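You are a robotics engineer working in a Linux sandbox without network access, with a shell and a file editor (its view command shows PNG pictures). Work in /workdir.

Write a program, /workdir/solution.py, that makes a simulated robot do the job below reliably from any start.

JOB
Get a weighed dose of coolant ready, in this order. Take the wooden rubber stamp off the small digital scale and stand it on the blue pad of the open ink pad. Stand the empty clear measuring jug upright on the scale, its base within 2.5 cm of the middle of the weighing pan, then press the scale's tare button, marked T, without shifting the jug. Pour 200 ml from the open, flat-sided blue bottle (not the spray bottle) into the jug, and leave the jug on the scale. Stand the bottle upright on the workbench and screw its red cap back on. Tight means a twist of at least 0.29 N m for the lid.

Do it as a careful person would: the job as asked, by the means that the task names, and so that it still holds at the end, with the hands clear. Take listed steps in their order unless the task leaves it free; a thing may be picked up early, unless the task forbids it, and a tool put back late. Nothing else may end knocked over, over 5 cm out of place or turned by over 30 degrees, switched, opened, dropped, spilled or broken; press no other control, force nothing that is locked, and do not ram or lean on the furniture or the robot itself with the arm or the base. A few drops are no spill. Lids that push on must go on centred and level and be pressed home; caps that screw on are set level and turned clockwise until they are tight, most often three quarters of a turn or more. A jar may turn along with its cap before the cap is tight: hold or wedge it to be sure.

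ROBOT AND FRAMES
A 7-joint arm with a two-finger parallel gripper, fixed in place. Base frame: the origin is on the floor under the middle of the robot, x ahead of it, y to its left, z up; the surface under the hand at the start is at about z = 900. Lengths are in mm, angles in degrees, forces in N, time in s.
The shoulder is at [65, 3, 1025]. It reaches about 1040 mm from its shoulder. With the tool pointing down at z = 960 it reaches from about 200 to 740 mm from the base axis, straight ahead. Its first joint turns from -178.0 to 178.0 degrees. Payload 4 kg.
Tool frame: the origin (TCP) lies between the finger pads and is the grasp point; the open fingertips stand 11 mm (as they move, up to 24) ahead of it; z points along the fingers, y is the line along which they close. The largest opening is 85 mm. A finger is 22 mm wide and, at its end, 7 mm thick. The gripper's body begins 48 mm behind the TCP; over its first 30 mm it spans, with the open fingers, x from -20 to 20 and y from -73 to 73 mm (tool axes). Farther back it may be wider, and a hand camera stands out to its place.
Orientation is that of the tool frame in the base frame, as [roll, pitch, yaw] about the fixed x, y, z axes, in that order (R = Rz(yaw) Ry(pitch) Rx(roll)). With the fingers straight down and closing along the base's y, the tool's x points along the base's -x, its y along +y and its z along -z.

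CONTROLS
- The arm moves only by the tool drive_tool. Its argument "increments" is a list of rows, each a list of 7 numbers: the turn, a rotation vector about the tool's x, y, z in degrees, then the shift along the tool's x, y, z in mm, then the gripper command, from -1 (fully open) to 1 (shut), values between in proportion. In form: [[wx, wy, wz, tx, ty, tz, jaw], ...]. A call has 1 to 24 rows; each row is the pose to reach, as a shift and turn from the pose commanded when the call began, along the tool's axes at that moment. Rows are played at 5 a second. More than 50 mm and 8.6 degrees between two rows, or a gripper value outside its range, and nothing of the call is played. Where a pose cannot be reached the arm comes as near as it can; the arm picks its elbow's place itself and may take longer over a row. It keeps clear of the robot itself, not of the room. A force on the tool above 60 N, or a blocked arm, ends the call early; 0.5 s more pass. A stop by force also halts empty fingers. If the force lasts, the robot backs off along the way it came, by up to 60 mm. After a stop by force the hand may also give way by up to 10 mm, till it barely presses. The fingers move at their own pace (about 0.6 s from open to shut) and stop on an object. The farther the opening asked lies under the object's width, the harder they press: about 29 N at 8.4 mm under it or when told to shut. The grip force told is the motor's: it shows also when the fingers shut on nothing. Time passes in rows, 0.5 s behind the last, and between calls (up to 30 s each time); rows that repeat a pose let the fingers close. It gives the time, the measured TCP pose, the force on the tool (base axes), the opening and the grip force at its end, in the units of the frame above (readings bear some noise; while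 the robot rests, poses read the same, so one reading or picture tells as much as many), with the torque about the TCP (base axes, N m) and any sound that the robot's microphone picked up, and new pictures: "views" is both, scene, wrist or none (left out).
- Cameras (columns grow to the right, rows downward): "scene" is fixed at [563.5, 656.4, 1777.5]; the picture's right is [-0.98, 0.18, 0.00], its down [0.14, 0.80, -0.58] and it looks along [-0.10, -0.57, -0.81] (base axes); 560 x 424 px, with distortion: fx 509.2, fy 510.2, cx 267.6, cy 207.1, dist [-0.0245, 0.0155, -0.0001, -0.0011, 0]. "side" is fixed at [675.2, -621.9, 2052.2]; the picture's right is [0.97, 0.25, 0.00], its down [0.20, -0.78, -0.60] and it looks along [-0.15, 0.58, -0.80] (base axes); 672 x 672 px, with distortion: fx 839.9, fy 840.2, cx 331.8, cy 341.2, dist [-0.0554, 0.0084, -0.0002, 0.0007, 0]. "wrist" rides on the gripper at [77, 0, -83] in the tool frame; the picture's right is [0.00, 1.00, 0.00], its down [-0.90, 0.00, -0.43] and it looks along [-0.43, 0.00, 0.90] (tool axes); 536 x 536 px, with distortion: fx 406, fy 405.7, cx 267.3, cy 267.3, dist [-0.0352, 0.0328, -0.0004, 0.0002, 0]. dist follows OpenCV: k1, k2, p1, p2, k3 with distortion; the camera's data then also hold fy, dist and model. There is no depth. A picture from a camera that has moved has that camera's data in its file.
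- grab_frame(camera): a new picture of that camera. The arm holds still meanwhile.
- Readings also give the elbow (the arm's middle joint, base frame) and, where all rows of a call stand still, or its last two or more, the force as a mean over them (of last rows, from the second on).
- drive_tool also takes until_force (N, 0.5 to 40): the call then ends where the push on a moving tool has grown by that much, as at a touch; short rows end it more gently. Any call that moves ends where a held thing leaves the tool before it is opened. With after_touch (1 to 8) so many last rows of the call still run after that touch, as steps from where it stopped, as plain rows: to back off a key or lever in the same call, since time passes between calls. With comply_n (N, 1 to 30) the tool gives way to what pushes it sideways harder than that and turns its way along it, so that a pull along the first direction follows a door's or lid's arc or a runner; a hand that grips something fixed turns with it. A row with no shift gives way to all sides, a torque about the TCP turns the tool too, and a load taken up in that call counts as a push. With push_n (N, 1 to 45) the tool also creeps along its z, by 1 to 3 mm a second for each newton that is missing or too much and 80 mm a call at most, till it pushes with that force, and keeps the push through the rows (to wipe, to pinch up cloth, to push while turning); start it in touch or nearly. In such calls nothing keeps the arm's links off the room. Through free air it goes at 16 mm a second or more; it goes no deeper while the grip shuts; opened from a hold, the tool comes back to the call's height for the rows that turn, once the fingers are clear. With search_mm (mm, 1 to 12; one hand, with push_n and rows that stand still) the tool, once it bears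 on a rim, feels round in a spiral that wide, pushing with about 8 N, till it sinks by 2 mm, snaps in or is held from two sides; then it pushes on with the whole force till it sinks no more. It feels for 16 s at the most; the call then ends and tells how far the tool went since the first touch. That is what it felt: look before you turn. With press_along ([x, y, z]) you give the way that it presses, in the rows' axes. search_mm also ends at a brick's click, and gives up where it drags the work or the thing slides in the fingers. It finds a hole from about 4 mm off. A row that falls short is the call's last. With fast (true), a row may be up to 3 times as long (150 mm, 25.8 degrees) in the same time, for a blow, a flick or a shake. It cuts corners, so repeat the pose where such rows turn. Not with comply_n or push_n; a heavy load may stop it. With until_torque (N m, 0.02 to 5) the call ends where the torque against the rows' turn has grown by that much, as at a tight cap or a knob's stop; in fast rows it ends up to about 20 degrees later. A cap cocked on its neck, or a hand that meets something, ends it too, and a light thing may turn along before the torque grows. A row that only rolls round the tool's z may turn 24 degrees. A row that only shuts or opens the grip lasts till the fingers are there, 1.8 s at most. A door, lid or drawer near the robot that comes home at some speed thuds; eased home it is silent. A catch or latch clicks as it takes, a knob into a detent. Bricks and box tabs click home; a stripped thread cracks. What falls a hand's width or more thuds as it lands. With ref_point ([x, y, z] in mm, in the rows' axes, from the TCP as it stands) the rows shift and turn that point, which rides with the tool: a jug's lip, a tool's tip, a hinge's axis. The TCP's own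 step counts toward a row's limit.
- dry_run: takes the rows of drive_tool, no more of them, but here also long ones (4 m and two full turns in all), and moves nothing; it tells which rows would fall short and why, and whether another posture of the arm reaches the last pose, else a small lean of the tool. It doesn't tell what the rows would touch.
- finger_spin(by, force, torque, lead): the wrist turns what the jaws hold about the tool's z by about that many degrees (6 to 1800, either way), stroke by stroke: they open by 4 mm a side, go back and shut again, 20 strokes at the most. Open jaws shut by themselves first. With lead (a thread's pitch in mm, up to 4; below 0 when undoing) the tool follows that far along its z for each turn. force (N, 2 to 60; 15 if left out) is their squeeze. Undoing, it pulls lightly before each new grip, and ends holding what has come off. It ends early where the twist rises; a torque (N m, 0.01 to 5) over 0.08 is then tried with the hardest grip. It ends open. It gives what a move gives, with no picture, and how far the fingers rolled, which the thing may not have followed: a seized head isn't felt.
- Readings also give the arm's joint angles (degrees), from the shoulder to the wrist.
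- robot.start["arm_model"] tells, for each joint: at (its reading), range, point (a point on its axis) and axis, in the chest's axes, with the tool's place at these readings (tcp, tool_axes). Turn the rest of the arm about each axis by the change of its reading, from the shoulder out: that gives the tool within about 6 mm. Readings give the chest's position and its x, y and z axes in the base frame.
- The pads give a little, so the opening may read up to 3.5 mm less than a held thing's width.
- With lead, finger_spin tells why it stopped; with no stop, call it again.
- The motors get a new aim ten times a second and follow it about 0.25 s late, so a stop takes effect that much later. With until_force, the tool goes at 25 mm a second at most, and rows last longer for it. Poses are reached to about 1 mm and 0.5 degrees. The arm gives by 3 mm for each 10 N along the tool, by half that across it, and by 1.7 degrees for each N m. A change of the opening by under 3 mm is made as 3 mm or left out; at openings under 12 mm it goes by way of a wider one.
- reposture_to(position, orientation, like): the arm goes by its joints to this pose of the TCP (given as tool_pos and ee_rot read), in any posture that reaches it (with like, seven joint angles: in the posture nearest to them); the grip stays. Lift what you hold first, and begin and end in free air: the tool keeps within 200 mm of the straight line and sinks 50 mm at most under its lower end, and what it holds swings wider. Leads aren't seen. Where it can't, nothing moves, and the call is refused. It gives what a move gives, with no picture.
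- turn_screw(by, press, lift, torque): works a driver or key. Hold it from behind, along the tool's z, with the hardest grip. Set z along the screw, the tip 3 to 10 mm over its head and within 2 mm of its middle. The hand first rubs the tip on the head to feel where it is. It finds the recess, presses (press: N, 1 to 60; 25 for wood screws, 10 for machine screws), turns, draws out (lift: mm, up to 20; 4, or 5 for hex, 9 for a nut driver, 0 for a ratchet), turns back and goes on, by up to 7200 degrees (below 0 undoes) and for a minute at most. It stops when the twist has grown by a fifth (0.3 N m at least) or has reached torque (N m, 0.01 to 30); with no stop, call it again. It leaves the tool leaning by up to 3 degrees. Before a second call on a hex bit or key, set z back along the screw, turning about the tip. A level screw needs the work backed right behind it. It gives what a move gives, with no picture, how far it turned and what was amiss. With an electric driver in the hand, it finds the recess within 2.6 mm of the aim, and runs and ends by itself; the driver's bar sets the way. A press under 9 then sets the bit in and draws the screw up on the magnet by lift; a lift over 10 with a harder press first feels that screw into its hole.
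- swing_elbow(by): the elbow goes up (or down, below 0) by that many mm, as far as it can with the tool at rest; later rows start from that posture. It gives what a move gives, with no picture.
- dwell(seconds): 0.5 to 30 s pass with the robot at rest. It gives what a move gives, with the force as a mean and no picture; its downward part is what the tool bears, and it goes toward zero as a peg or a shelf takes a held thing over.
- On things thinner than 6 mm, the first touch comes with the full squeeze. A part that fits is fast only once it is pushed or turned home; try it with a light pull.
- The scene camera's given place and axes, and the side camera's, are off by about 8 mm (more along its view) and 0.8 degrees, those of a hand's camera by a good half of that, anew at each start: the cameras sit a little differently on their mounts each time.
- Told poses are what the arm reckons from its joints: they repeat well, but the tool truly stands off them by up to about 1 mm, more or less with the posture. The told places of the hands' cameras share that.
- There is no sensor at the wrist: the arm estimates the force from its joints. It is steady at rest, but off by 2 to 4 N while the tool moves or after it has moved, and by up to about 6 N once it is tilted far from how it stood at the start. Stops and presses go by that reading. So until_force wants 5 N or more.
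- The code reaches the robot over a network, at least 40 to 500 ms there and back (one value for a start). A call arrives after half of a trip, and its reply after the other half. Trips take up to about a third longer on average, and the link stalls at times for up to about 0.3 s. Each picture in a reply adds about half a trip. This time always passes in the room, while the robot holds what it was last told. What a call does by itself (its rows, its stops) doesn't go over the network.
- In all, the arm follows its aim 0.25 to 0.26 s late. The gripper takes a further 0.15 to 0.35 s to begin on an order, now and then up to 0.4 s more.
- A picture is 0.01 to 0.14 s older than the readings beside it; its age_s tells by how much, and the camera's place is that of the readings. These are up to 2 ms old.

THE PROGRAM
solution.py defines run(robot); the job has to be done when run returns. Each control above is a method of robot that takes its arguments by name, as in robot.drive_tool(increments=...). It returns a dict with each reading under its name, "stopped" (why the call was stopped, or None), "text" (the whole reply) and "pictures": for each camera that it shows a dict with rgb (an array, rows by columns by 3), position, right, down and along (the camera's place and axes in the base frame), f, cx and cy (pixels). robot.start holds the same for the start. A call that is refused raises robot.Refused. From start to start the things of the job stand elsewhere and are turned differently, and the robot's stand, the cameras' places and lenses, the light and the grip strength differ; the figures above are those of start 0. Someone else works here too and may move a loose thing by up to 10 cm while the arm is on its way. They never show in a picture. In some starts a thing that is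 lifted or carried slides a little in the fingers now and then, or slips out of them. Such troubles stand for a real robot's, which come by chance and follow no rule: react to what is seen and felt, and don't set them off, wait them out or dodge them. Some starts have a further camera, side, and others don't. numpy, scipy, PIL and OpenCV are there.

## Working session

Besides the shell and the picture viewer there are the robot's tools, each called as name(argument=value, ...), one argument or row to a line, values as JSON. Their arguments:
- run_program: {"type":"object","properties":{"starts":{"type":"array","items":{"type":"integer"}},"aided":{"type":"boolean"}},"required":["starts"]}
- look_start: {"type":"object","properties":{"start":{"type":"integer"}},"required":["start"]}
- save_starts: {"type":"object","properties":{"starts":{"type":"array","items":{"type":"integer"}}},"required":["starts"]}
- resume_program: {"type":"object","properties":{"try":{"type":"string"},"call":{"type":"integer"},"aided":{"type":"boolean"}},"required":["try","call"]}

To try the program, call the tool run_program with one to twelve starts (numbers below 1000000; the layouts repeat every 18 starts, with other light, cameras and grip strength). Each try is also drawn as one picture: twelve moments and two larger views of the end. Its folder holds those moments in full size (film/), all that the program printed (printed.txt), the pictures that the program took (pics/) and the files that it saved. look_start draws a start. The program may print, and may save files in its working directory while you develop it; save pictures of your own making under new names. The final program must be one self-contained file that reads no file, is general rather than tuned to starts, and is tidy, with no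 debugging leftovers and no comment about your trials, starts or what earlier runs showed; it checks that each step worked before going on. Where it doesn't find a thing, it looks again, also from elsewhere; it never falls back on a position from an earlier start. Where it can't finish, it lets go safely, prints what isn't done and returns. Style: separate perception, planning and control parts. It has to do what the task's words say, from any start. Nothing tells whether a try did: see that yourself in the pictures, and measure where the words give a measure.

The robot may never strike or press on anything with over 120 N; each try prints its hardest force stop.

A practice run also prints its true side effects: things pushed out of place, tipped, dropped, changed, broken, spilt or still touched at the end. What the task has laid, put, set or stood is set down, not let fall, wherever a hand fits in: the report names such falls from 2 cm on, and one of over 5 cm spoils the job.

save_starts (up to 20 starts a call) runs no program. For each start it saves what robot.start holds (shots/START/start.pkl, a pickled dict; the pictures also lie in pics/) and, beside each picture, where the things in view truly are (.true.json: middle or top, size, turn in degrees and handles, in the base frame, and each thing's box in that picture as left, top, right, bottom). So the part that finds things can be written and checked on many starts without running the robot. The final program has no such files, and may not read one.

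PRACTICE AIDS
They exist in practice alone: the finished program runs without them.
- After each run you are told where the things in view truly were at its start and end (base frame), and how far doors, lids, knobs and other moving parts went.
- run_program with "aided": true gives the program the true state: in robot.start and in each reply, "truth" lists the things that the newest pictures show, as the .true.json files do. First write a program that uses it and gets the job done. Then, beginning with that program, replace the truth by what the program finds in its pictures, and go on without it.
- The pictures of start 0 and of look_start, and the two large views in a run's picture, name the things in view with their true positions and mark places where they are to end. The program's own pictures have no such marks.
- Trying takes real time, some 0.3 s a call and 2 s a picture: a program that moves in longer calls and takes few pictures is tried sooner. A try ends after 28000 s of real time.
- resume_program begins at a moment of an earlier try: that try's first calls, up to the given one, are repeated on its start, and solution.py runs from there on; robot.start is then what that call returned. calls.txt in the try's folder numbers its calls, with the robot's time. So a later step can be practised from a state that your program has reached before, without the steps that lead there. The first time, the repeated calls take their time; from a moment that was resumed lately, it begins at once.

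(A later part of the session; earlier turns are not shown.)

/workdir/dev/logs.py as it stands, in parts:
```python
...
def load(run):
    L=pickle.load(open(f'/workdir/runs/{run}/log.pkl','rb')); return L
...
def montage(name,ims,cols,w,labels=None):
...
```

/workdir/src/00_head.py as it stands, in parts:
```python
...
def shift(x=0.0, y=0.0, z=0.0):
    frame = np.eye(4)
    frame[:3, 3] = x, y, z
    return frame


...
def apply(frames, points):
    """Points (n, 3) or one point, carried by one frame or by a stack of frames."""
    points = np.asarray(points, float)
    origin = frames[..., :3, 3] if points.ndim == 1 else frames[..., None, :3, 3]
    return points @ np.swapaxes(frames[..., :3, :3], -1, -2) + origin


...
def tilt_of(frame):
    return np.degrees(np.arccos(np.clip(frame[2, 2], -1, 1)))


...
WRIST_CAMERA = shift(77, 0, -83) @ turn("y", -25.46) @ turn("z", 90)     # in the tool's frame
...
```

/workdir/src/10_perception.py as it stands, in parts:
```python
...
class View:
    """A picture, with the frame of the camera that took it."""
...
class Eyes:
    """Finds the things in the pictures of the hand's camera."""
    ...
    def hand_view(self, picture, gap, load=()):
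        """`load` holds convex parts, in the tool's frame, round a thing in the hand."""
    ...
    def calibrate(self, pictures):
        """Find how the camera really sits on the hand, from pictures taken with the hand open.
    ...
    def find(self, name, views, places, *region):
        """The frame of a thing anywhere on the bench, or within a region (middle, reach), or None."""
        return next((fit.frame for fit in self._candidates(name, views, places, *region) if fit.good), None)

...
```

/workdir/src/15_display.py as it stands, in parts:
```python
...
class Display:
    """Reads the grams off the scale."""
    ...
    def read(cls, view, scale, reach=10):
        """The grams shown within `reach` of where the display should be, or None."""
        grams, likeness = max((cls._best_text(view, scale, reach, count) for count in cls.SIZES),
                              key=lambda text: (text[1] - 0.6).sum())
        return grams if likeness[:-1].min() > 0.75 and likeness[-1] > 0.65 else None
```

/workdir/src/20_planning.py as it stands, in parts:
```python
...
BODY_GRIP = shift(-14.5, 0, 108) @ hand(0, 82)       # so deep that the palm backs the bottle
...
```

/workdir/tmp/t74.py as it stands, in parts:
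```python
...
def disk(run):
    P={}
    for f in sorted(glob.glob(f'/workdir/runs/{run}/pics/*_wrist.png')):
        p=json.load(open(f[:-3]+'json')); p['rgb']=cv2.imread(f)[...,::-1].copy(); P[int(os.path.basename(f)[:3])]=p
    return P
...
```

run_program(
  starts=[2029,2030,2031,2032,2033,2034,2035,2036,2037,2038,2039,2040],
)

```text
start 2029: the program ran to its end; ended at 482 s after 224 calls; force stops 0; side effects: none; picture: runs/038_start2029/film.png
truly, at the start (base frame, mm): rubber stamp middle [364.0, 130.0, 957.0], turned 0.0 degrees; ink top [553.0, 191.0, 914.0], turned -136.0 degrees; measuring jug middle [791.0, 291.0, 972.0], turned 0.0 degrees; bench scale pan top [364.0, 130.0, 918.0], turned -90.0 degrees; bench scale tare button middle [260.0, 75.0, 919.0], slid to -0.0 (shut 0.0, open 2.0); coolant bottle middle [467.0, 454.0, 1011.0], turned -2.0 degrees; workbench top top [546.0, 180.0, 900.0], turned -90.0 degrees; bench scale middle [346.0, 130.0, 909.0], turned -90.0 degrees; thick steel plate middle [326.0, -160.0, 901.0], turned 91.0 degrees; ink pad middle [578.0, 165.0, 908.0], turned -136.0 degrees; sanding block middle [526.0, -180.0, 915.0], turned 80.0 degrees; sponge middle [646.0, -20.0, 916.0]
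truly, at the end (base frame, mm): rubber stamp middle [555.0, 191.0, 953.0], turned 46.0 degrees; ink top [553.0, 191.0, 914.0], turned -136.0 degrees; measuring jug middle [377.0, 130.0, 990.0], turned 0.0 degrees; bench scale tare button middle [260.0, 75.0, 919.0], slid to -0.0 (shut 0.0, open 2.0); coolant bottle middle [417.0, 373.0, 1011.0], turned -55.0 degrees; workbench top top [546.0, 180.0, 900.0], turned -90.0 degrees
truly, parts that move: bench scale tare button slides from 0 (shut) to 2 (open) mm: -0 at the start, -0 to 1.6 on the way, -0 at the end; degreaser bottle trigger turns from 0 (shut) to 20 (open) degrees: -0 at the start, -0 to -0 on the way, -0 at the end; folder bending handle turns from 0 (shut) to 100 (open) degrees: -0 at the start, -0 to -0 on the way, -0 at the end; folder clamp turns from 0 (shut) to 80 (open) degrees: 80 at the start, 80 to 80 on the way, 80 at the end
The scale shows 198 g.

start 2030: the program ran to its end; ended at 446 s after 242 calls; force stops 0; side effects: none; picture: runs/038_start2030/film.png
truly, at the start (base frame, mm): rubber stamp middle [364.0, -470.0, 957.0], turned 0.0 degrees; ink top [536.0, -415.0, 914.0], turned -172.0 degrees; measuring jug middle [627.0, -237.0, 972.0], turned 0.0 degrees; bench scale pan top [364.0, -470.0, 918.0], turned -90.0 degrees; bench scale tare button middle [260.0, -525.0, 919.0], slid to -0.0 (shut 0.0, open 2.0); coolant bottle middle [426.0, -268.0, 1011.0], turned 150.0 degrees; workbench top top [546.0, -420.0, 900.0], turned -90.0 degrees; folder clamp middle [537.0, 20.0, 1064.0], turned to 80.0 degrees (shut 0.0, open 80.0); press lever middle [351.0, 315.0, 1243.0], turned to -0.0 degrees (shut 0.0, open 80.0); folder bending handle middle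 [327.0, 20.0, 962.0], turned to -0.0 degrees (shut 0.0, open 100.0); press ram middle [316.0, 360.0, 1127.0], slid to 0.0 (shut 0.0, open 69.0); lid middle [280.0, -130.0, 911.0], turned 0.0 degrees; marking die middle [316.0, 360.0, 1020.0], slid to -0.0 (shut 0.0, open 12.0)
truly, at the end (base frame, mm): rubber stamp middle [537.0, -416.0, 953.0], turned 8.0 degrees; ink top [536.0, -415.0, 914.0], turned -172.0 degrees; measuring jug middle [382.0, -466.0, 990.0], turned 10.0 degrees; bench scale pan top [364.0, -470.0, 918.0], turned -90.0 degrees; bench scale tare button middle [260.0, -525.0, 919.0], slid to -0.0 (shut 0.0, open 2.0); coolant bottle middle [452.0, -255.0, 1011.0], turned 166.0 degrees; workbench top top [546.0, -420.0, 900.0], turned -90.0 degrees; press lever middle [351.0, 315.0, 1243.0], turned to -0.0 degrees (shut 0.0, open 80.0); press ram middle [316.0, 360.0, 1127.0], slid to 0.0 (shut 0.0, open 69.0); marking die middle [316.0, 360.0, 1020.0], slid to -0.0 (shut 0.0, open 12.0)
truly, parts that move: bench scale tare button slides from 0 (shut) to 2 (open) mm: -0 at the start, -0 to 1.5 on the way, -0 at the end; folder clamp turns from 0 (shut) to 80 (open) degrees: 80 at the start, 80 to 80 on the way, 80 at the end; press lever turns from 0 (shut) to 80 (open) degrees: -0 at the start, -0 to -0 on the way, -0 at the end; folder bending handle turns from 0 (shut) to 100 (open) degrees: -0 at the start, -0 to -0 on the way, -0 at the end; press ram slides from 0 (shut) to 69 (open) mm: 0 at the start, 0 to 0 on the way, 0 at the end; marking die slides from 0 (shut) to 12 (open) mm: -0 at the start, -0 to -0 on the way, -0 at the end; middle workbench drawer slides from 0 (shut) to 445 (open) mm: 0 at the start, 0 to 0 on the way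, 0 at the end; top right parts cabinet drawer slides from 0 (shut) to 125 (open) mm: 0 at the start, 0 to 0 on the way, 0 at the end
The scale shows 200 g.
Setback: not where it was: the bottle.

start 2031: the program ran to its end; ended at 375 s after 219 calls; force stops 0; side effects: none; picture: runs/038_start2031/film.png
truly, at the start (base frame, mm): rubber stamp middle [625.0, -40.0, 957.0], turned 45.0 degrees; ink top [721.0, 230.0, 914.0], turned 165.0 degrees; measuring jug middle [514.0, 285.0, 972.0], turned 45.0 degrees; bench scale pan top [625.0, -40.0, 918.0], turned -45.0 degrees; bench scale tare button middle [590.0, -152.0, 919.0], slid to -0.0 (shut 0.0, open 2.0); coolant bottle middle [419.0, 102.0, 1011.0], turned 22.0 degrees; workbench top top [718.0, 124.0, 900.0], turned -45.0 degrees; folder clamp middle [401.0, 429.0, 1064.0], turned to 80.0 degrees (shut 0.0, open 80.0); press lever middle [61.0, 506.0, 1243.0], turned to -0.0 degrees (shut 0.0, open 80.0); folder bending handle middle [253.0, 281.0, 962.0], turned to -0.0 degrees (shut 0.0, open 100.0); press ram middle [4.0, 513.0, 1127.0], slid to 0.0 (shut 0.0, open 69.0); marking die middle [4.0, 513.0, 1020.0], slid to -0.0 (shut 0.0, open 12.0); lid middle [325.0, 141.0, 911.0], turned 45.0 degrees; top right parts cabinet drawer middle [466.0, 735.0, 1132.0], slid to 0.0 (shut 0.0, open 125.0); washer middle [449.0, 754.0, 1108.0], turned 140.0 degrees
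truly, at the end (base frame, mm): rubber stamp middle [723.0, 230.0, 953.0], turned -15.0 degrees; ink top [721.0, 230.0, 914.0], turned 165.0 degrees; measuring jug middle [636.0, -31.0, 990.0], turned 47.0 degrees; bench scale pan top [625.0, -40.0, 918.0], turned -45.0 degrees; bench scale tare button middle [590.0, -152.0, 919.0], slid to -0.0 (shut 0.0, open 2.0); coolant bottle middle [446.0, 106.0, 1011.0], turned 53.0 degrees; workbench top top [718.0, 124.0, 900.0], turned -45.0 degrees
truly, parts that move: bench scale tare button slides from 0 (shut) to 2 (open) mm: -0 at the start, -0 to 1.5 on the way, -0 at the end; folder clamp turns from 0 (shut) to 80 (open) degrees: 80 at the start, 80 to 80 on the way, 80 at the end; press lever turns from 0 (shut) to 80 (open) degrees: -0 at the start, -0 to -0 on the way, -0 at the end; folder bending handle turns from 0 (shut) to 100 (open) degrees: -0 at the start, -0 to -0 on the way, -0 at the end; press ram slides from 0 (shut) to 69 (open) mm: 0 at the start, 0 to 0 on the way, 0 at the end; marking die slides from 0 (shut) to 12 (open) mm: -0 at the start, -0 to -0 on the way, -0 at the end; top right parts cabinet drawer slides from 0 (shut) to 125 (open) mm: 0 at the start, 0 to 0 on the way, 0 at the end; middle workbench drawer slides from 0 (shut) to 445 (open) mm: 0 at the start, 0 to 0 on the way, 0 at the end
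The scale shows 200 g.

start 2032: the program ran to its end; ended at 385 s after 225 calls; force stops 0; side effects: none; picture: runs/038_start2032/film.png
truly, at the start (base frame, mm): rubber stamp middle [208.0, -378.0, 957.0], turned -45.0 degrees; ink top [415.0, -618.0, 914.0], turned -25.0 degrees; measuring jug middle [720.0, -271.0, 972.0], turned -45.0 degrees; bench scale pan top [208.0, -378.0, 918.0], turned -135.0 degrees; bench scale tare button middle [95.0, -343.0, 919.0], slid to -0.0 (shut 0.0, open 2.0); coolant bottle middle [355.0, -255.0, 1011.0], turned 114.0 degrees; workbench top top [372.0, -471.0, 900.0], turned -135.0 degrees; bench scale middle [195.0, -365.0, 909.0], turned -135.0 degrees; thick steel plate middle [-24.0, -556.0, 901.0], turned 46.0 degrees
truly, at the end (base frame, mm): rubber stamp middle [415.0, -621.0, 953.0], turned -25.0 degrees; ink top [415.0, -618.0, 914.0], turned -25.0 degrees; measuring jug middle [193.0, -374.0, 990.0], turned 174.0 degrees; bench scale pan top [208.0, -378.0, 918.0], turned -135.0 degrees; bench scale tare button middle [95.0, -343.0, 919.0], slid to -0.0 (shut 0.0, open 2.0); coolant bottle middle [352.0, -256.0, 1011.0], turned 51.0 degrees; workbench top top [372.0, -471.0, 900.0], turned -135.0 degrees
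truly, parts that move: bench scale tare button slides from 0 (shut) to 2 (open) mm: -0 at the start, -0 to 1.4 on the way, -0 at the end; press lever turns from 0 (shut) to 80 (open) degrees: -0 at the start, -0 to -0 on the way, -0 at the end; folder bending handle turns from 0 (shut) to 100 (open) degrees: -0 at the start, -0 to -0 on the way, -0 at the end; folder clamp turns from 0 (shut) to 80 (open) degrees: 80 at the start, 80 to 80 on the way, 80 at the end; degreaser bottle trigger turns from 0 (shut) to 20 (open) degrees: -0 at the start, -0 to -0 on the way, -0 at the end; middle workbench drawer slides from 0 (shut) to 445 (open) mm: 0 at the start, 0 to 0 on the way, 0 at the end; top right parts cabinet drawer slides from 0 (shut) to 125 (open) mm: 0 at the start, 0 to 0 on the way, 0 at the end; middle right parts cabinet drawer slides from 0 (shut) to 125 (open) mm: 0 at the start, 0 to 0 on the way, 0 at the end
Setback: not where it was: the jug.
The scale shows 198 g.

start 2033: the program ran to its end; ended at 1287 s after 808 calls; force stops 0; side effects: none; picture: runs/038_start2033/film.png
truly, at the start (base frame, mm): rubber stamp middle [625.0, -40.0, 957.0], turned 45.0 degrees; ink top [826.0, 190.0, 914.0], turned 100.0 degrees; measuring jug middle [540.0, 251.0, 972.0], turned 45.0 degrees; bench scale pan top [625.0, -40.0, 918.0], turned -45.0 degrees; bench scale tare button middle [590.0, -152.0, 919.0], slid to -0.0 (shut 0.0, open 2.0); coolant bottle middle [501.0, 59.0, 1011.0], turned 6.0 degrees; workbench top top [718.0, 124.0, 900.0], turned -45.0 degrees; lid middle [325.0, 141.0, 911.0], turned 45.0 degrees; folder bending handle middle [253.0, 281.0, 962.0], turned to -0.0 degrees (shut 0.0, open 100.0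); folder clamp middle [401.0, 429.0, 1064.0], turned to 80.0 degrees (shut 0.0, open 80.0); bench scale middle [612.0, -52.0, 909.0], turned -45.0 degrees
truly, at the end (base frame, mm): rubber stamp middle [826.0, 188.0, 953.0], turned 100.0 degrees; ink top [826.0, 190.0, 914.0], turned 100.0 degrees; measuring jug middle [646.0, -41.0, 990.0], turned 40.0 degrees; bench scale pan top [625.0, -40.0, 918.0], turned -45.0 degrees; bench scale tare button middle [590.0, -152.0, 919.0], slid to -0.0 (shut 0.0, open 2.0); coolant bottle middle [499.0, 146.0, 1011.0], turned 44.0 degrees; workbench top top [718.0, 124.0, 900.0], turned -45.0 degrees
truly, parts that move: bench scale tare button slides from 0 (shut) to 2 (open) mm: -0 at the start, -0 to 1.6 on the way, -0 at the end; folder bending handle turns from 0 (shut) to 100 (open) degrees: -0 at the start, -0 to -0 on the way, -0 at the end; folder clamp turns from 0 (shut) to 80 (open) degrees: 80 at the start, 80 to 80 on the way, 80 at the end; press lever turns from 0 (shut) to 80 (open) degrees: -0 at the start, -0 to -0 on the way, -0 at the end; middle workbench drawer slides from 0 (shut) to 445 (open) mm: 0 at the start, 0 to 0 on the way, 0 at the end; degreaser bottle trigger turns from 0 (shut) to 20 (open) degrees: -0 at the start, -0 to -0 on the way, -0 at the end; left workbench drawer slides from 0 (shut) to 445 (open) mm: 0 at the start, 0 to 0 on the way, 0 at the end
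Setback: not where it was: the pad.
Setback: no more comes out of the bottle.
Setback: no more comes out of the bottle.
The scale shows 198 g.
Setback: not where it was: the bottle.
Setback: not where it was: the jug.
Setback: not where it was: the jug.

start 2034: the program ran to its end; ended at 394 s after 220 calls; force stops 0; side effects: none; picture: runs/038_start2034/film.png
truly, at the start (base frame, mm): rubber stamp middle [464.0, -70.0, 957.0], turned 0.0 degrees; ink top [736.0, 27.0, 914.0], turned 1.0 degrees; measuring jug middle [752.0, 316.0, 972.0], turned 0.0 degrees; bench scale pan top [464.0, -70.0, 918.0], turned -90.0 degrees; bench scale tare button middle [360.0, -125.0, 919.0], slid to -0.0 (shut 0.0, open 2.0); coolant bottle middle [432.0, 174.0, 1011.0], turned 97.0 degrees; workbench top top [646.0, -20.0, 900.0], turned -90.0 degrees; folder bending handle middle [427.0, 420.0, 962.0], turned to -0.0 degrees (shut 0.0, open 100.0); lid middle [380.0, 270.0, 911.0], turned 0.0 degrees; press lever middle [451.0, 715.0, 1243.0], turned to -0.0 degrees (shut 0.0, open 80.0); folder clamp middle [637.0, 420.0, 1064.0], turned to 80.0 degrees (shut 0.0, open 80.0); press ram middle [416.0, 760.0, 1127.0], slid to 0.0 (shut 0.0, open 69.0)
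truly, at the end (base frame, mm): rubber stamp middle [737.0, 27.0, 953.0], turned 4.0 degrees; ink top [736.0, 27.0, 914.0], turned 1.0 degrees; measuring jug middle [479.0, -71.0, 990.0], turned 0.0 degrees; bench scale pan top [464.0, -70.0, 918.0], turned -90.0 degrees; bench scale tare button middle [360.0, -125.0, 919.0], slid to -0.0 (shut 0.0, open 2.0); coolant bottle middle [464.0, 167.0, 1011.0], turned 114.0 degrees; workbench top top [646.0, -20.0, 900.0], turned -90.0 degrees
truly, parts that move: bench scale tare button slides from 0 (shut) to 2 (open) mm: -0 at the start, -0 to 1.5 on the way, -0 at the end; folder bending handle turns from 0 (shut) to 100 (open) degrees: -0 at the start, -0 to -0 on the way, -0 at the end; press lever turns from 0 (shut) to 80 (open) degrees: -0 at the start, -0 to -0 on the way, -0 at the end; folder clamp turns from 0 (shut) to 80 (open) degrees: 80 at the start, 80 to 80 on the way, 80 at the end; press ram slides from 0 (shut) to 69 (open) mm: 0 at the start, 0 to 0 on the way, 0 at the end; degreaser bottle trigger turns from 0 (shut) to 20 (open) degrees: -0 at the start, -0 to -0 on the way, -0 at the end; top right parts cabinet drawer slides from 0 (shut) to 125 (open) mm: 0 at the start, 0 to 0 on the way, 0 at the end; middle right parts cabinet drawer slides from 0 (shut) to 125 (open) mm: 0 at the start, 0 to 0 on the way, 0 at the end
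The scale shows 200 g.

start 2035: the program ran to its end; ended at 446 s after 223 calls; force stops 0; side effects: none; picture: runs/038_start2035/film.png
truly, at the start (base frame, mm): rubber stamp middle [414.0, -20.0, 957.0], turned 0.0 degrees; ink top [833.0, -35.0, 914.0], turned 6.0 degrees; measuring jug middle [629.0, 142.0, 972.0], turned 0.0 degrees; bench scale pan top [414.0, -20.0, 918.0], turned -90.0 degrees; bench scale tare button middle [310.0, -75.0, 919.0], slid to -0.0 (shut 0.0, open 2.0); coolant bottle middle [307.0, 223.0, 1011.0], turned 94.0 degrees; workbench top top [596.0, 30.0, 900.0], turned -90.0 degrees; lid middle [330.0, 320.0, 911.0], turned 0.0 degrees; folder bending handle middle [377.0, 470.0, 962.0], turned to -0.0 degrees (shut 0.0, open 100.0); folder clamp middle [587.0, 470.0, 1064.0], turned to 80.0 degrees (shut 0.0, open 80.0)
truly, at the end (base frame, mm): rubber stamp middle [836.0, -36.0, 953.0], turned 7.0 degrees; ink top [833.0, -35.0, 914.0], turned 6.0 degrees; measuring jug middle [429.0, -20.0, 990.0], turned -4.0 degrees; bench scale pan top [414.0, -20.0, 918.0], turned -90.0 degrees; bench scale tare button middle [310.0, -75.0, 919.0], slid to -0.0 (shut 0.0, open 2.0); coolant bottle middle [380.0, 198.0, 1011.0], turned 98.0 degrees; workbench top top [596.0, 30.0, 900.0], turned -90.0 degrees
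truly, parts that move: bench scale tare button slides from 0 (shut) to 2 (open) mm: -0 at the start, -0 to 1.6 on the way, -0 at the end; folder bending handle turns from 0 (shut) to 100 (open) degrees: -0 at the start, -0 to -0 on the way, -0 at the end; folder clamp turns from 0 (shut) to 80 (open) degrees: 80 at the start, 80 to 80 on the way, 80 at the end; press lever turns from 0 (shut) to 80 (open) degrees: -0 at the start, -0 to -0 on the way, -0 at the end; degreaser bottle trigger turns from 0 (shut) to 20 (open) degrees: -0 at the start, -0 to -0 on the way, -0 at the end
The scale shows 199 g.

start 2036: the program ran to its end; ended at 412 s after 197 calls; force stops 0; side effects: none; picture: runs/038_start2036/film.png
truly, at the start (base frame, mm): rubber stamp middle [208.0, -378.0, 957.0], turned -45.0 degrees; ink top [478.0, -458.0, 914.0], turned -8.0 degrees; measuring jug middle [684.0, -275.0, 972.0], turned -45.0 degrees; bench scale pan top [208.0, -378.0, 918.0], turned -135.0 degrees; bench scale tare button middle [95.0, -343.0, 919.0], slid to -0.0 (shut 0.0, open 2.0); coolant bottle middle [287.0, -205.0, 1011.0], turned 65.0 degrees; workbench top top [372.0, -471.0, 900.0], turned -135.0 degrees; lid middle [389.0, -78.0, 911.0], turned -45.0 degrees; folder bending handle middle [528.0, -5.0, 962.0], turned to -0.0 degrees (shut 0.0, open 100.0); folder clamp middle [676.0, -153.0, 1064.0], turned to 80.0 degrees (shut 0.0, open 80.0)
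truly, at the end (base frame, mm): rubber stamp middle [479.0, -463.0, 953.0], turned -6.0 degrees; ink top [478.0, -458.0, 914.0], turned -8.0 degrees; measuring jug middle [222.0, -396.0, 990.0], turned -57.0 degrees; bench scale pan top [208.0, -378.0, 918.0], turned -135.0 degrees; bench scale tare button middle [95.0, -343.0, 919.0], slid to -0.0 (shut 0.0, open 2.0); coolant bottle middle [284.0, -217.0, 1011.0], turned 37.0 degrees; workbench top top [372.0, -471.0, 900.0], turned -135.0 degrees
truly, parts that move: bench scale tare button slides from 0 (shut) to 2 (open) mm: -0 at the start, -0 to 1.7 on the way, -0 at the end; folder bending handle turns from 0 (shut) to 100 (open) degrees: -0 at the start, -0 to -0 on the way, -0 at the end; folder clamp turns from 0 (shut) to 80 (open) degrees: 80 at the start, 80 to 80 on the way, 80 at the end; press lever turns from 0 (shut) to 80 (open) degrees: -0 at the start, -0 to -0 on the way, -0 at the end; degreaser bottle trigger turns from 0 (shut) to 20 (open) degrees: -0 at the start, -0 to -0 on the way, -0 at the end; top right parts cabinet drawer slides from 0 (shut) to 125 (open) mm: 0 at the start, 0 to 0 on the way, 0 at the end; middle right parts cabinet drawer slides from 0 (shut) to 125 (open) mm: 0 at the start, 0 to 0 on the way, 0 at the end; bottom right parts cabinet drawer slides from 0 (shut) to 125 (open) mm: 0 at the start, 0 to 0 on the way, 0 at the end
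The scale shows 201 g.
Setback: not where it was: the bottle.

start 2037: the program ran to its end; ended at 411 s after 222 calls; force stops 0; side effects: none; picture: runs/038_start2037/film.png
truly, at the start (base frame, mm): rubber stamp middle [414.0, 180.0, 957.0], turned 0.0 degrees; ink top [759.0, 164.0, 914.0], turned 5.0 degrees; measuring jug middle [632.0, 359.0, 972.0], turned 0.0 degrees; bench scale pan top [414.0, 180.0, 918.0], turned -90.0 degrees; bench scale tare button middle [310.0, 125.0, 919.0], slid to -0.0 (shut 0.0, open 2.0); coolant bottle middle [415.0, 361.0, 1011.0], turned 37.0 degrees; workbench top top [596.0, 230.0, 900.0], turned -90.0 degrees; bench scale middle [396.0, 180.0, 909.0], turned -90.0 degrees; thick steel plate middle [376.0, -110.0, 901.0], turned 91.0 degrees; sanding block middle [576.0, -130.0, 915.0], turned 80.0 degrees
truly, at the end (base frame, mm): rubber stamp middle [762.0, 160.0, 953.0], turned 4.0 degrees; ink top [759.0, 164.0, 914.0], turned 5.0 degrees; measuring jug middle [434.0, 177.0, 990.0], turned -10.0 degrees; bench scale pan top [414.0, 180.0, 918.0], turned -90.0 degrees; bench scale tare button middle [310.0, 125.0, 919.0], slid to -0.0 (shut 0.0, open 2.0); coolant bottle middle [418.0, 363.0, 1011.0], turned -24.0 degrees; workbench top top [596.0, 230.0, 900.0], turned -90.0 degrees
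truly, parts that move: bench scale tare button slides from 0 (shut) to 2 (open) mm: -0 at the start, -0 to 1.7 on the way, -0 at the end; degreaser bottle trigger turns from 0 (shut) to 20 (open) degrees: -0 at the start, -0 to -0 on the way, -0 at the end; folder bending handle turns from 0 (shut) to 100 (open) degrees: -0 at the start, -0 to -0 on the way, -0 at the end; folder clamp turns from 0 (shut) to 80 (open) degrees: 80 at the start, 80 to 80 on the way, 80 at the end; middle workbench drawer slides from 0 (shut) to 445 (open) mm: 0 at the start, 0 to 0 on the way, 0 at the end; left workbench drawer slides from 0 (shut) to 445 (open) mm: 0 at the start, 0 to 0 on the way, 0 at the end
The scale shows 200 g.

start 2038: the program ran to its end; ended at 414 s after 215 calls; force stops 0; side effects: none; picture: runs/038_start2038/film.png
truly, at the start (base frame, mm): rubber stamp middle [660.0, -4.0, 957.0], turned 45.0 degrees; ink top [838.0, 250.0, 914.0], turned -180.0 degrees; measuring jug middle [686.0, 425.0, 972.0], turned 45.0 degrees; bench scale pan top [660.0, -4.0, 918.0], turned -45.0 degrees; bench scale tare button middle [626.0, -117.0, 919.0], slid to -0.0 (shut 0.0, open 2.0); coolant bottle middle [548.0, 231.0, 1011.0], turned 152.0 degrees; workbench top top [754.0, 160.0, 900.0], turned -45.0 degrees; folder clamp middle [436.0, 464.0, 1064.0], turned to 80.0 degrees (shut 0.0, open 80.0); press lever middle [96.0, 542.0, 1243.0], turned to -0.0 degrees (shut 0.0, open 80.0); folder bending handle middle [288.0, 316.0, 962.0], turned to -0.0 degrees (shut 0.0, open 100.0); press ram middle [40.0, 549.0, 1127.0], slid to 0.0 (shut 0.0, open 69.0); lid middle [361.0, 177.0, 911.0], turned 45.0 degrees; marking die middle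 [40.0, 549.0, 1020.0], slid to -0.0 (shut 0.0, open 12.0)
truly, at the end (base frame, mm): rubber stamp middle [840.0, 252.0, 953.0], turned -1.0 degrees; ink top [838.0, 250.0, 914.0], turned -180.0 degrees; measuring jug middle [670.0, 8.0, 990.0], turned 48.0 degrees; bench scale pan top [660.0, -4.0, 918.0], turned -45.0 degrees; bench scale tare button middle [626.0, -117.0, 919.0], slid to -0.0 (shut 0.0, open 2.0); coolant bottle middle [520.0, 236.0, 1011.0], turned 43.0 degrees; workbench top top [754.0, 160.0, 900.0], turned -45.0 degrees
truly, parts that move: bench scale tare button slides from 0 (shut) to 2 (open) mm: -0 at the start, -0 to 1.3 on the way, -0 at the end; folder clamp turns from 0 (shut) to 80 (open) degrees: 80 at the start, 80 to 80 on the way, 80 at the end; press lever turns from 0 (shut) to 80 (open) degrees: -0 at the start, -0 to -0 on the way, -0 at the end; folder bending handle turns from 0 (shut) to 100 (open) degrees: -0 at the start, -0 to -0 on the way, -0 at the end; press ram slides from 0 (shut) to 69 (open) mm: 0 at the start, 0 to 0 on the way, 0 at the end; marking die slides from 0 (shut) to 12 (open) mm: -0 at the start, -0 to -0 on the way, -0 at the end; middle workbench drawer slides from 0 (shut) to 445 (open) mm: 0 at the start, 0 to 0 on the way, 0 at the end; top right parts cabinet drawer slides from 0 (shut) to 125 (open) mm: 0 at the start, 0 to 0 on the way, 0 at the end
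The scale shows 199 g.

start 2039: the program ran to its end; ended at 406 s after 224 calls; force stops 0; side effects: none; picture: runs/038_start2039/film.png
truly, at the start (base frame, mm): rubber stamp middle [364.0, -520.0, 957.0], turned 0.0 degrees; ink top [769.0, -438.0, 914.0], turned -156.0 degrees; measuring jug middle [679.0, -257.0, 972.0], turned 0.0 degrees; bench scale pan top [364.0, -520.0, 918.0], turned -90.0 degrees; bench scale tare button middle [260.0, -575.0, 919.0], slid to -0.0 (shut 0.0, open 2.0); coolant bottle middle [348.0, -336.0, 1011.0], turned 25.0 degrees; workbench top top [546.0, -470.0, 900.0], turned -90.0 degrees; lid middle [280.0, -180.0, 911.0], turned 0.0 degrees
truly, at the end (base frame, mm): rubber stamp middle [771.0, -436.0, 953.0], turned 24.0 degrees; ink top [769.0, -438.0, 914.0], turned -156.0 degrees; measuring jug middle [381.0, -517.0, 990.0], turned 8.0 degrees; bench scale pan top [364.0, -520.0, 918.0], turned -90.0 degrees; bench scale tare button middle [260.0, -575.0, 919.0], slid to -0.0 (shut 0.0, open 2.0); coolant bottle middle [351.0, -334.0, 1011.0], turned -34.0 degrees; workbench top top [546.0, -470.0, 900.0], turned -90.0 degrees; press lever middle [351.0, 265.0, 1243.0], turned to -0.0 degrees (shut 0.0, open 80.0); press ram middle [316.0, 310.0, 1127.0], slid to 0.0 (shut 0.0, open 69.0); marking die middle [316.0, 310.0, 1020.0], slid to -0.0 (shut 0.0, open 12.0)
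truly, parts that move: bench scale tare button slides from 0 (shut) to 2 (open) mm: -0 at the start, -0 to 1.6 on the way, -0 at the end; press lever turns from 0 (shut) to 80 (open) degrees: -0 at the start, -0 to -0 on the way, -0 at the end; folder clamp turns from 0 (shut) to 80 (open) degrees: 80 at the start, 80 to 80 on the way, 80 at the end; press ram slides from 0 (shut) to 69 (open) mm: 0 at the start, 0 to 0 on the way, 0 at the end; marking die slides from 0 (shut) to 12 (open) mm: -0 at the start, -0 to -0 on the way, -0 at the end; folder bending handle turns from 0 (shut) to 100 (open) degrees: -0 at the start, -0 to -0 on the way, -0 at the end; middle workbench drawer slides from 0 (shut) to 445 (open) mm: 0 at the start, 0 to 0 on the way, 0 at the end; top right parts cabinet drawer slides from 0 (shut) to 125 (open) mm: 0 at the start, 0 to 0 on the way, 0 at the end
The scale shows 198 g.

start 2040: the program ran to its end; ended at 494 s after 250 calls; force stops 0; side effects: none; picture: runs/038_start2040/film.png
truly, at the start (base frame, mm): rubber stamp middle [660.0, -75.0, 957.0], turned 45.0 degrees; ink top [848.0, 101.0, 914.0], turned 85.0 degrees; measuring jug middle [587.0, 239.0, 972.0], turned 45.0 degrees; bench scale pan top [660.0, -75.0, 918.0], turned -45.0 degrees; bench scale tare button middle [626.0, -188.0, 919.0], slid to -0.0 (shut 0.0, open 2.0); coolant bottle middle [525.0, 25.0, 1011.0], turned 163.0 degrees; workbench top top [754.0, 89.0, 900.0], turned -45.0 degrees
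truly, at the end (base frame, mm): rubber stamp middle [849.0, 101.0, 953.0], turned 86.0 degrees; ink top [848.0, 101.0, 914.0], turned 85.0 degrees; measuring jug middle [674.0, -65.0, 990.0], turned 43.0 degrees; bench scale pan top [660.0, -75.0, 918.0], turned -45.0 degrees; bench scale tare button middle [626.0, -188.0, 919.0], slid to -0.0 (shut 0.0, open 2.0); coolant bottle middle [523.0, 37.0, 1011.0], turned -159.0 degrees; workbench top top [754.0, 89.0, 900.0], turned -45.0 degrees
truly, parts that move: bench scale tare button slides from 0 (shut) to 2 (open) mm: -0 at the start, -0 to 1.7 on the way, -0 at the end; folder clamp turns from 0 (shut) to 80 (open) degrees: 80 at the start, 80 to 80 on the way, 80 at the end; press lever turns from 0 (shut) to 80 (open) degrees: -0 at the start, -0 to -0 on the way, -0 at the end; press ram slides from 0 (shut) to 69 (open) mm: 0 at the start, 0 to 0 on the way, 0 at the end; folder bending handle turns from 0 (shut) to 100 (open) degrees: -0 at the start, -0 to -0 on the way, -0 at the end; top right parts cabinet drawer slides from 0 (shut) to 125 (open) mm: 0 at the start, 0 to 0 on the way, 0 at the end; degreaser bottle trigger turns from 0 (shut) to 20 (open) degrees: -0 at the start, -0 to -0 on the way, -0 at the end
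The scale shows 198 g.
```

```bash
cd /workdir; ls runs/038_start2033/pics | wc -l; cat tmp/t74.py | head -20; ls -la --time-style=full-iso runs/038_*/film.png | cut -c30-
```

```text
1184
import sys; sys.path.insert(0,'/workdir/tmp')
from t70 import *
import json,os
def disk(run):
    P={}
    for f in sorted(glob.glob(f'/workdir/runs/{run}/pics/*_wrist.png')):
        p=json.load(open(f[:-3]+'json')); p['rgb']=cv2.imread(f)[...,::-1].copy(); P[int(os.path.basename(f)[:3])]=p
    return P
if __name__=='__main__':
    P=disk('029_start2011'); K=sorted(P); E=Eyes(); E.calibrate([P[k] for k in K[1:10]]); print(E.wood,E.mount[:3,3])
    ims=[]
    np.set_printoptions(precision=2)
    for k in (117,128,160,192):
        v=E.hand_view(P[k],57.); pts=v.project(apply(v.told@inv(WRIST_CAMERA)@inv(BODY_GRIP),ring(14,186)))
        print(k,sample(v.tones,pts).mean(0),sample(P[k]['rgb'],pts).mean(0),sample(v.clear,pts).mean())
        im=P[k]['rgb'].copy()
        for p in pts: cv2.circle(im,tuple(np.int32(p)),2,(0,255,0),-1)
        ims.append(im)
    montage('m',ims,4,360)
067 1970-01-01 00:00:00.000000000 +0000 runs/038_start2029/film.png
021 1970-01-01 00:00:00.000000000 +0000 runs/038_start2030/film.png
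411 1970-01-01 00:00:00.000000000 +0000 runs/038_start2031/film.png
275 1970-01-01 00:00:00.000000000 +0000 runs/038_start2032/film.png
540 1970-01-01 00:00:00.000000000 +0000 runs/038_start2033/film.png
909 1970-01-01 00:00:00.000000000 +0000 runs/038_start2034/film.png
634 1970-01-01 00:00:00.000000000 +0000 runs/038_start2035/film.png
008 1970-01-01 00:00:00.000000000 +0000 runs/038_start2036/film.png
666 1970-01-01 00:00:00.000000000 +0000 runs/038_start2037/film.png
143 1970-01-01 00:00:00.000000000 +0000 runs/038_start2038/film.png
364 1970-01-01 00:00:00.000000000 +0000 runs/038_start2039/film.png
005 1970-01-01 00:00:00.000000000 +0000 runs/038_start2040/film.png
```

View /workdir/runs/038_start2033/film.png

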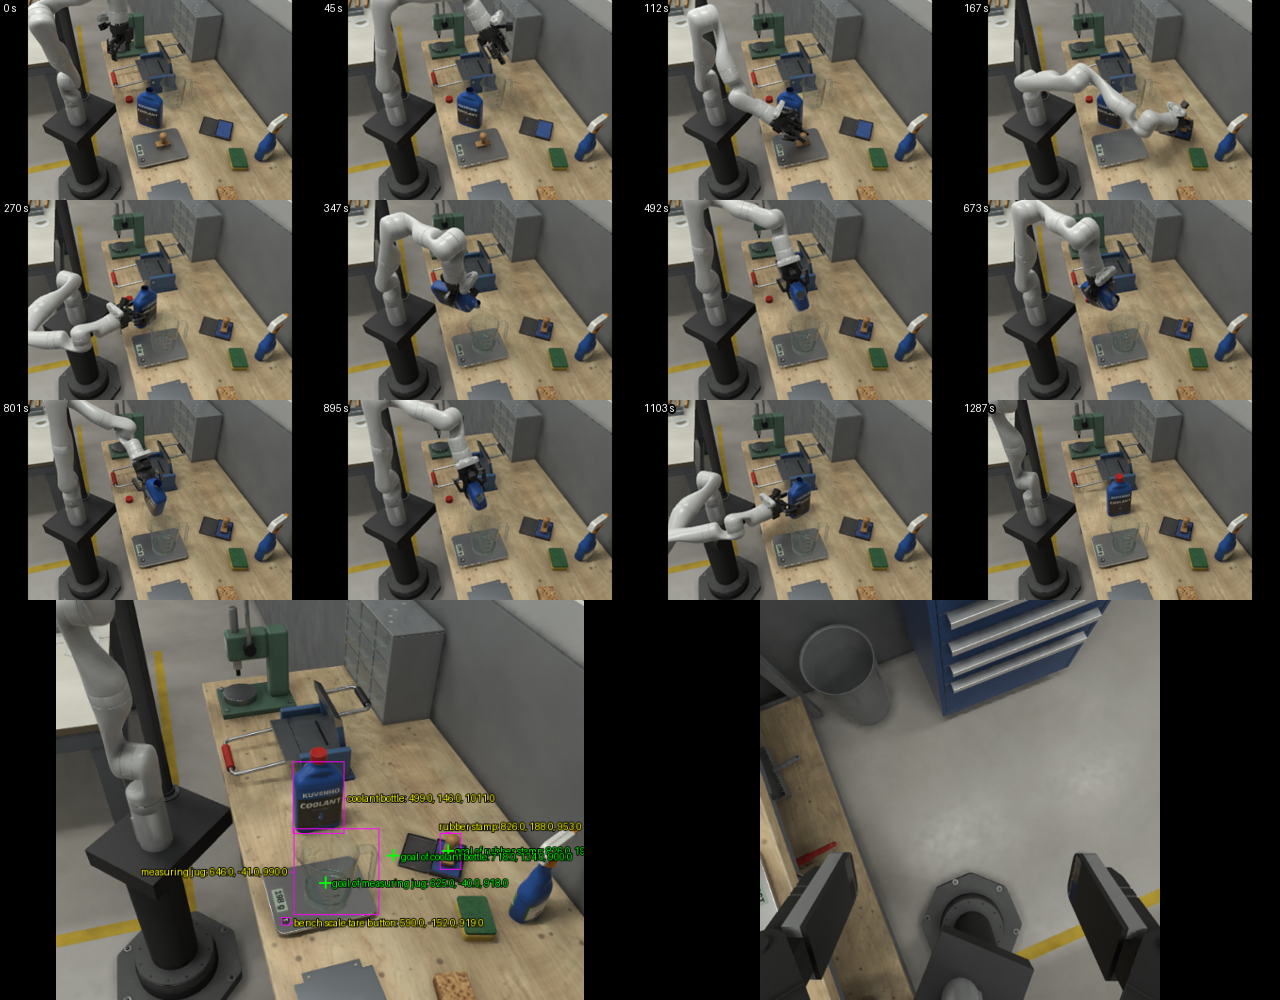

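```bash
cd /workdir && cat > tmp/t103.py <<'EOF'
import sys; sys.path.insert(0,'/workdir/tmp')
from t74 import *
run=sys.argv[1]; step=int(sys.argv[2])
P=disk(run); K=sorted(P); E=Eyes(); E.calibrate([P[k] for k in K[1:10]]); S=E.find('scale',E.overviews,{})
T={int(l.split()[0]):float(l.split()[1]) for l in open(f'/workdir/runs/{run}/calls.txt') if l[0].isdigit()}
out=[]; n=0
for k in K:
    v=View(P[k]); b=v.told@inv(WRIST_CAMERA)@inv(BODY_GRIP); lip=apply(b,(17,0,218))
    if norm(lip[:2]-S[:2,3])<45 and 45<tilt_of(b)<100 and lip[2]>1100:
        n+=1
        if n%step: continue
        v=E.hand_view(P[k],57.); out.append(f"{k}@{T.get(k,0):.0f}:{tilt_of(b):.1f}={Display.read(v,S,10)}")
print(*out)
EOF
python tmp/t103.py 038_start2033 4
```

```text
167@335:53.0=0 171@340:59.2=0 175@344:64.7=0 180@350:70.9=0 184@355:77.0=0 188@363:83.1=0 192@383:87.8=45 197@393:90.9=115 201@402:92.3=166 205@412:92.3=190 210@423:92.3=196 214@436:92.3=199 218@441:92.3=195 260@490:50.5=195 264@495:51.3=195 268@500:51.8=195 272@504:52.2=195 276@509:53.5=195 281@515:53.9=195 285@520:54.8=195 289@525:55.3=195 293@529:56.2=195 297@534:56.8=195 302@540:57.7=195 306@545:58.3=195 310@549:58.7=195 314@554:60.0=195 318@559:60.4=195 323@565:61.0=195 327@570:61.8=195 331@574:62.6=195 335@579:63.3=195 339@584:64.0=195 343@588:64.6=195 348@594:65.3=195 352@599:66.1=195 356@604:67.1=195 360@608:67.6=195 364@613:68.5=195 368@618:68.9=195 372@622:69.7=195 377@628:70.4=195 381@633:71.1=195 385@637:71.9=195 389@642:72.8=195 393@647:73.2=195 397@652:74.0=195 402@658:74.9=195 406@662:75.7=195 410@667:76.2=195 414@672:76.7=195 418@676:77.8=195 422@681:78.6=195 426@686:79.1=195 431@692:79.9=195 435@696:80.5=195 439@701:81.5=195 443@706:82.2=195 447@710:82.8=195 451@715:83.6=195 455@720:84.1=195 460@726:85.3=195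 464@741:85.8=195 468@755:86.5=195 472@761:87.0=195 476@774:88.1=195 480@782:88.5=195 484@792:89.1=195 488@800:89.9=195 493@806:90.8=195 497@811:91.3=195 501@816:92.1=195 505@821:92.1=195 544@866:50.6=195 548@871:51.5=195 552@876:51.8=195 556@881:52.5=195 560@886:53.2=195 564@890:54.3=195 568@895:54.5=195 572@900:55.5=195 576@905:56.2=195 581@910:56.7=195 585@915:57.4=195 589@920:58.3=195 593@925:59.2=195 597@929:59.9=195 601@934:60.2=195 605@938:61.3=195 609@943:61.8=195 613@948:62.7=195 618@954:63.2=195 622@959:64.1=195 626@963:64.8=195 630@968:65.4=195 634@973:66.2=195 638@977:67.0=195 642@982:67.7=195 646@987:68.3=195 650@991:69.3=195 654@996:70.0=195 658@1001:70.4=195 663@1007:71.2=195 667@1012:72.0=195 671@1016:72.7=195 675@1021:73.5=195 679@1026:73.9=195 683@1030:75.0=195 687@1035:75.7=195 691@1040:76.5=195 695@1044:77.2=195 699@1049:77.6=195 704@1055:78.6=195 708@1060:79.5=195 712@1065:79.5=195 716@1069:80.5=195 720@1075:81.2=195 724@1089:82.2=195 728@1101:82.5=195 732@1107:83.8=195 736@1114:84.3=195 740@1122:84.8=195 744@1129:85.6=195 748@1143:86.5=195 753@1160:87.3=197 757@1168:88.0=197 761@1189:88.5=197 765@1203:89.1=197 769@1220:85.0=198 822@0:47.1=198
```

```bash
cd /workdir && grep -o "onset [0-9.]*([0-9]*)" runs/*/printed.txt | sed 's/runs.//; s/.printed.txt:onset//; s/_start/:/' | sort -k2 -n | tr '\n' ';'; echo; cat > tmp/t104.py <<'EOF'
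import sys; sys.path.insert(0,'/workdir/tmp')
from t74 import *
out=[]
for d in sorted(glob.glob('/workdir/runs/0[23][289]_start20*')):
    best=0
    for f in glob.glob(d+'/pics/*_wrist.json'):
        p=json.load(open(f)); fr=shift(*p['position']); fr[:3,:3]=np.column_stack([p['right'],p['down'],p['along']])
        b=fr@inv(WRIST_CAMERA)@inv(BODY_GRIP); lip=apply(b,(17,0,218)); t=tilt_of(b)
        if 55<t<100 and abs(lip[2]-1063-np.interp(t,[25,45,60,90],[135,114,91,61]))<6 and 8<abs(np.degrees(np.arcsin(b[2,1])))<20: best=max(best,t)
    out.append((round(best),d[-4:]))
print(*sorted(out))
EOF
python tmp/t104.py
```

```text
019:13 1.0(70);019:21 1.0(70);019:28 1.0(71);020:23 2.5(73);019:18 4.0(72);031:67 66.0(65);031:68 66.0(65);019:11 71.0(71);019:14 71.0(71);019:8 71.0(71);020:29 71.0(71);020:31 71.0(71);020:34 71.0(71);028:50 71.0(71);028:56 71.0(71);028:57 71.0(71);028:60 71.0(71);030:64 71.0(72);037:2011 71.0(71);037:2025 71.0(70);037:81 71.0(72);037:85 71.0(72);019:12 72.5(72);019:19 72.5(73);020:22 72.5(72);020:25 72.5(72);020:26 72.5(72);020:27 72.5(71);020:33 72.5(71);020:46 72.5(72);028:49 72.5(69);028:53 72.5(72);028:55 72.5(72);028:58 72.5(72);028:59 72.5(71);030:2011 72.5(72);030:62 72.5(71);030:63 72.5(72);030:65 72.5(72);030:66 72.5(72);033:2025 72.5(69);037:2026 72.5(73);037:82 72.5(72);019:2 74.0(73);020:24 74.0(72);028:52 74.0(73);028:54 74.0(72);019:15 75.5(72);028:61 77.0(71);019:9 83.0(72);
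(0, '2011') (0, '2025') (59, 'rt20') (78, '2005') (78, '2009') (78, '2022') (78, '2023') (78, '2028') (78, '2032') (78, '2035') (78, '2038') (78, '2039') (78, '2040') (79, '2006') (79, '2008') (79, '2010') (79, '2014') (79, '2015') (79, '2016') (79, '2017') (79, '2027') (79, '2037') (80, '2020') (80, '2026') (80, '2029') (80, '2030') (80, '2036') (81, '2021') (81, '2031') (82, '2034') (83, '2019') (83, '2024') (84, '2007') (89, '2012') (89, '2013') (90, '2018') (92, '2033')
```

```bash
cd /workdir && cat > tmp/t105.py <<'EOF'
import sys; sys.path.insert(0,'/workdir/tmp')
from t74 import *
def tilts(run):
    out={}
    for f in sorted(glob.glob(f'/workdir/runs/{run}/pics/*_wrist.json')):
        p=json.load(open(f)); fr=shift(*p['position']); fr[:3,:3]=np.column_stack([p['right'],p['down'],p['along']])
        b=fr@inv(WRIST_CAMERA)@inv(BODY_GRIP); lip=apply(b,(17,0,218)); t=tilt_of(b)
        if 22<t<100 and abs(lip[2]-1063-np.interp(t,[25,45,60,90],[135,114,91,61]))<6 and (t>45 or abs(t-25)<2): out[f[:-4]+'png']=t
    return out
if __name__=='__main__':
  ims=[];lab=[]
  T=tilts('038_start2033'); F=list(T)
  print([(f[-13:-10],round(T[f])) for f in F if T[f]<45])
  pick=[f for f in F if T[f]<45][:1]+[f for f in F if int(f[-13:-10]) in (167,184,201,260,418,501,544,699,753)]
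  U=tilts('038_start2031'); G=list(U); T.update(U)
  pick+=[min(G,key=lambda f:abs(U[f]-t)) for t in (53,77)]
  for f in pick: ims.append(cv2.imread(f)[...,::-1]); lab.append(f'{f[-23:-19]} #{f[-13:-10]} tilt {T[f]:.0f}')
  montage('m',ims,6,210,lab)
EOF
python tmp/t105.py
```

```text
[('158', 25), ('251', 25), ('535', 25)]
```

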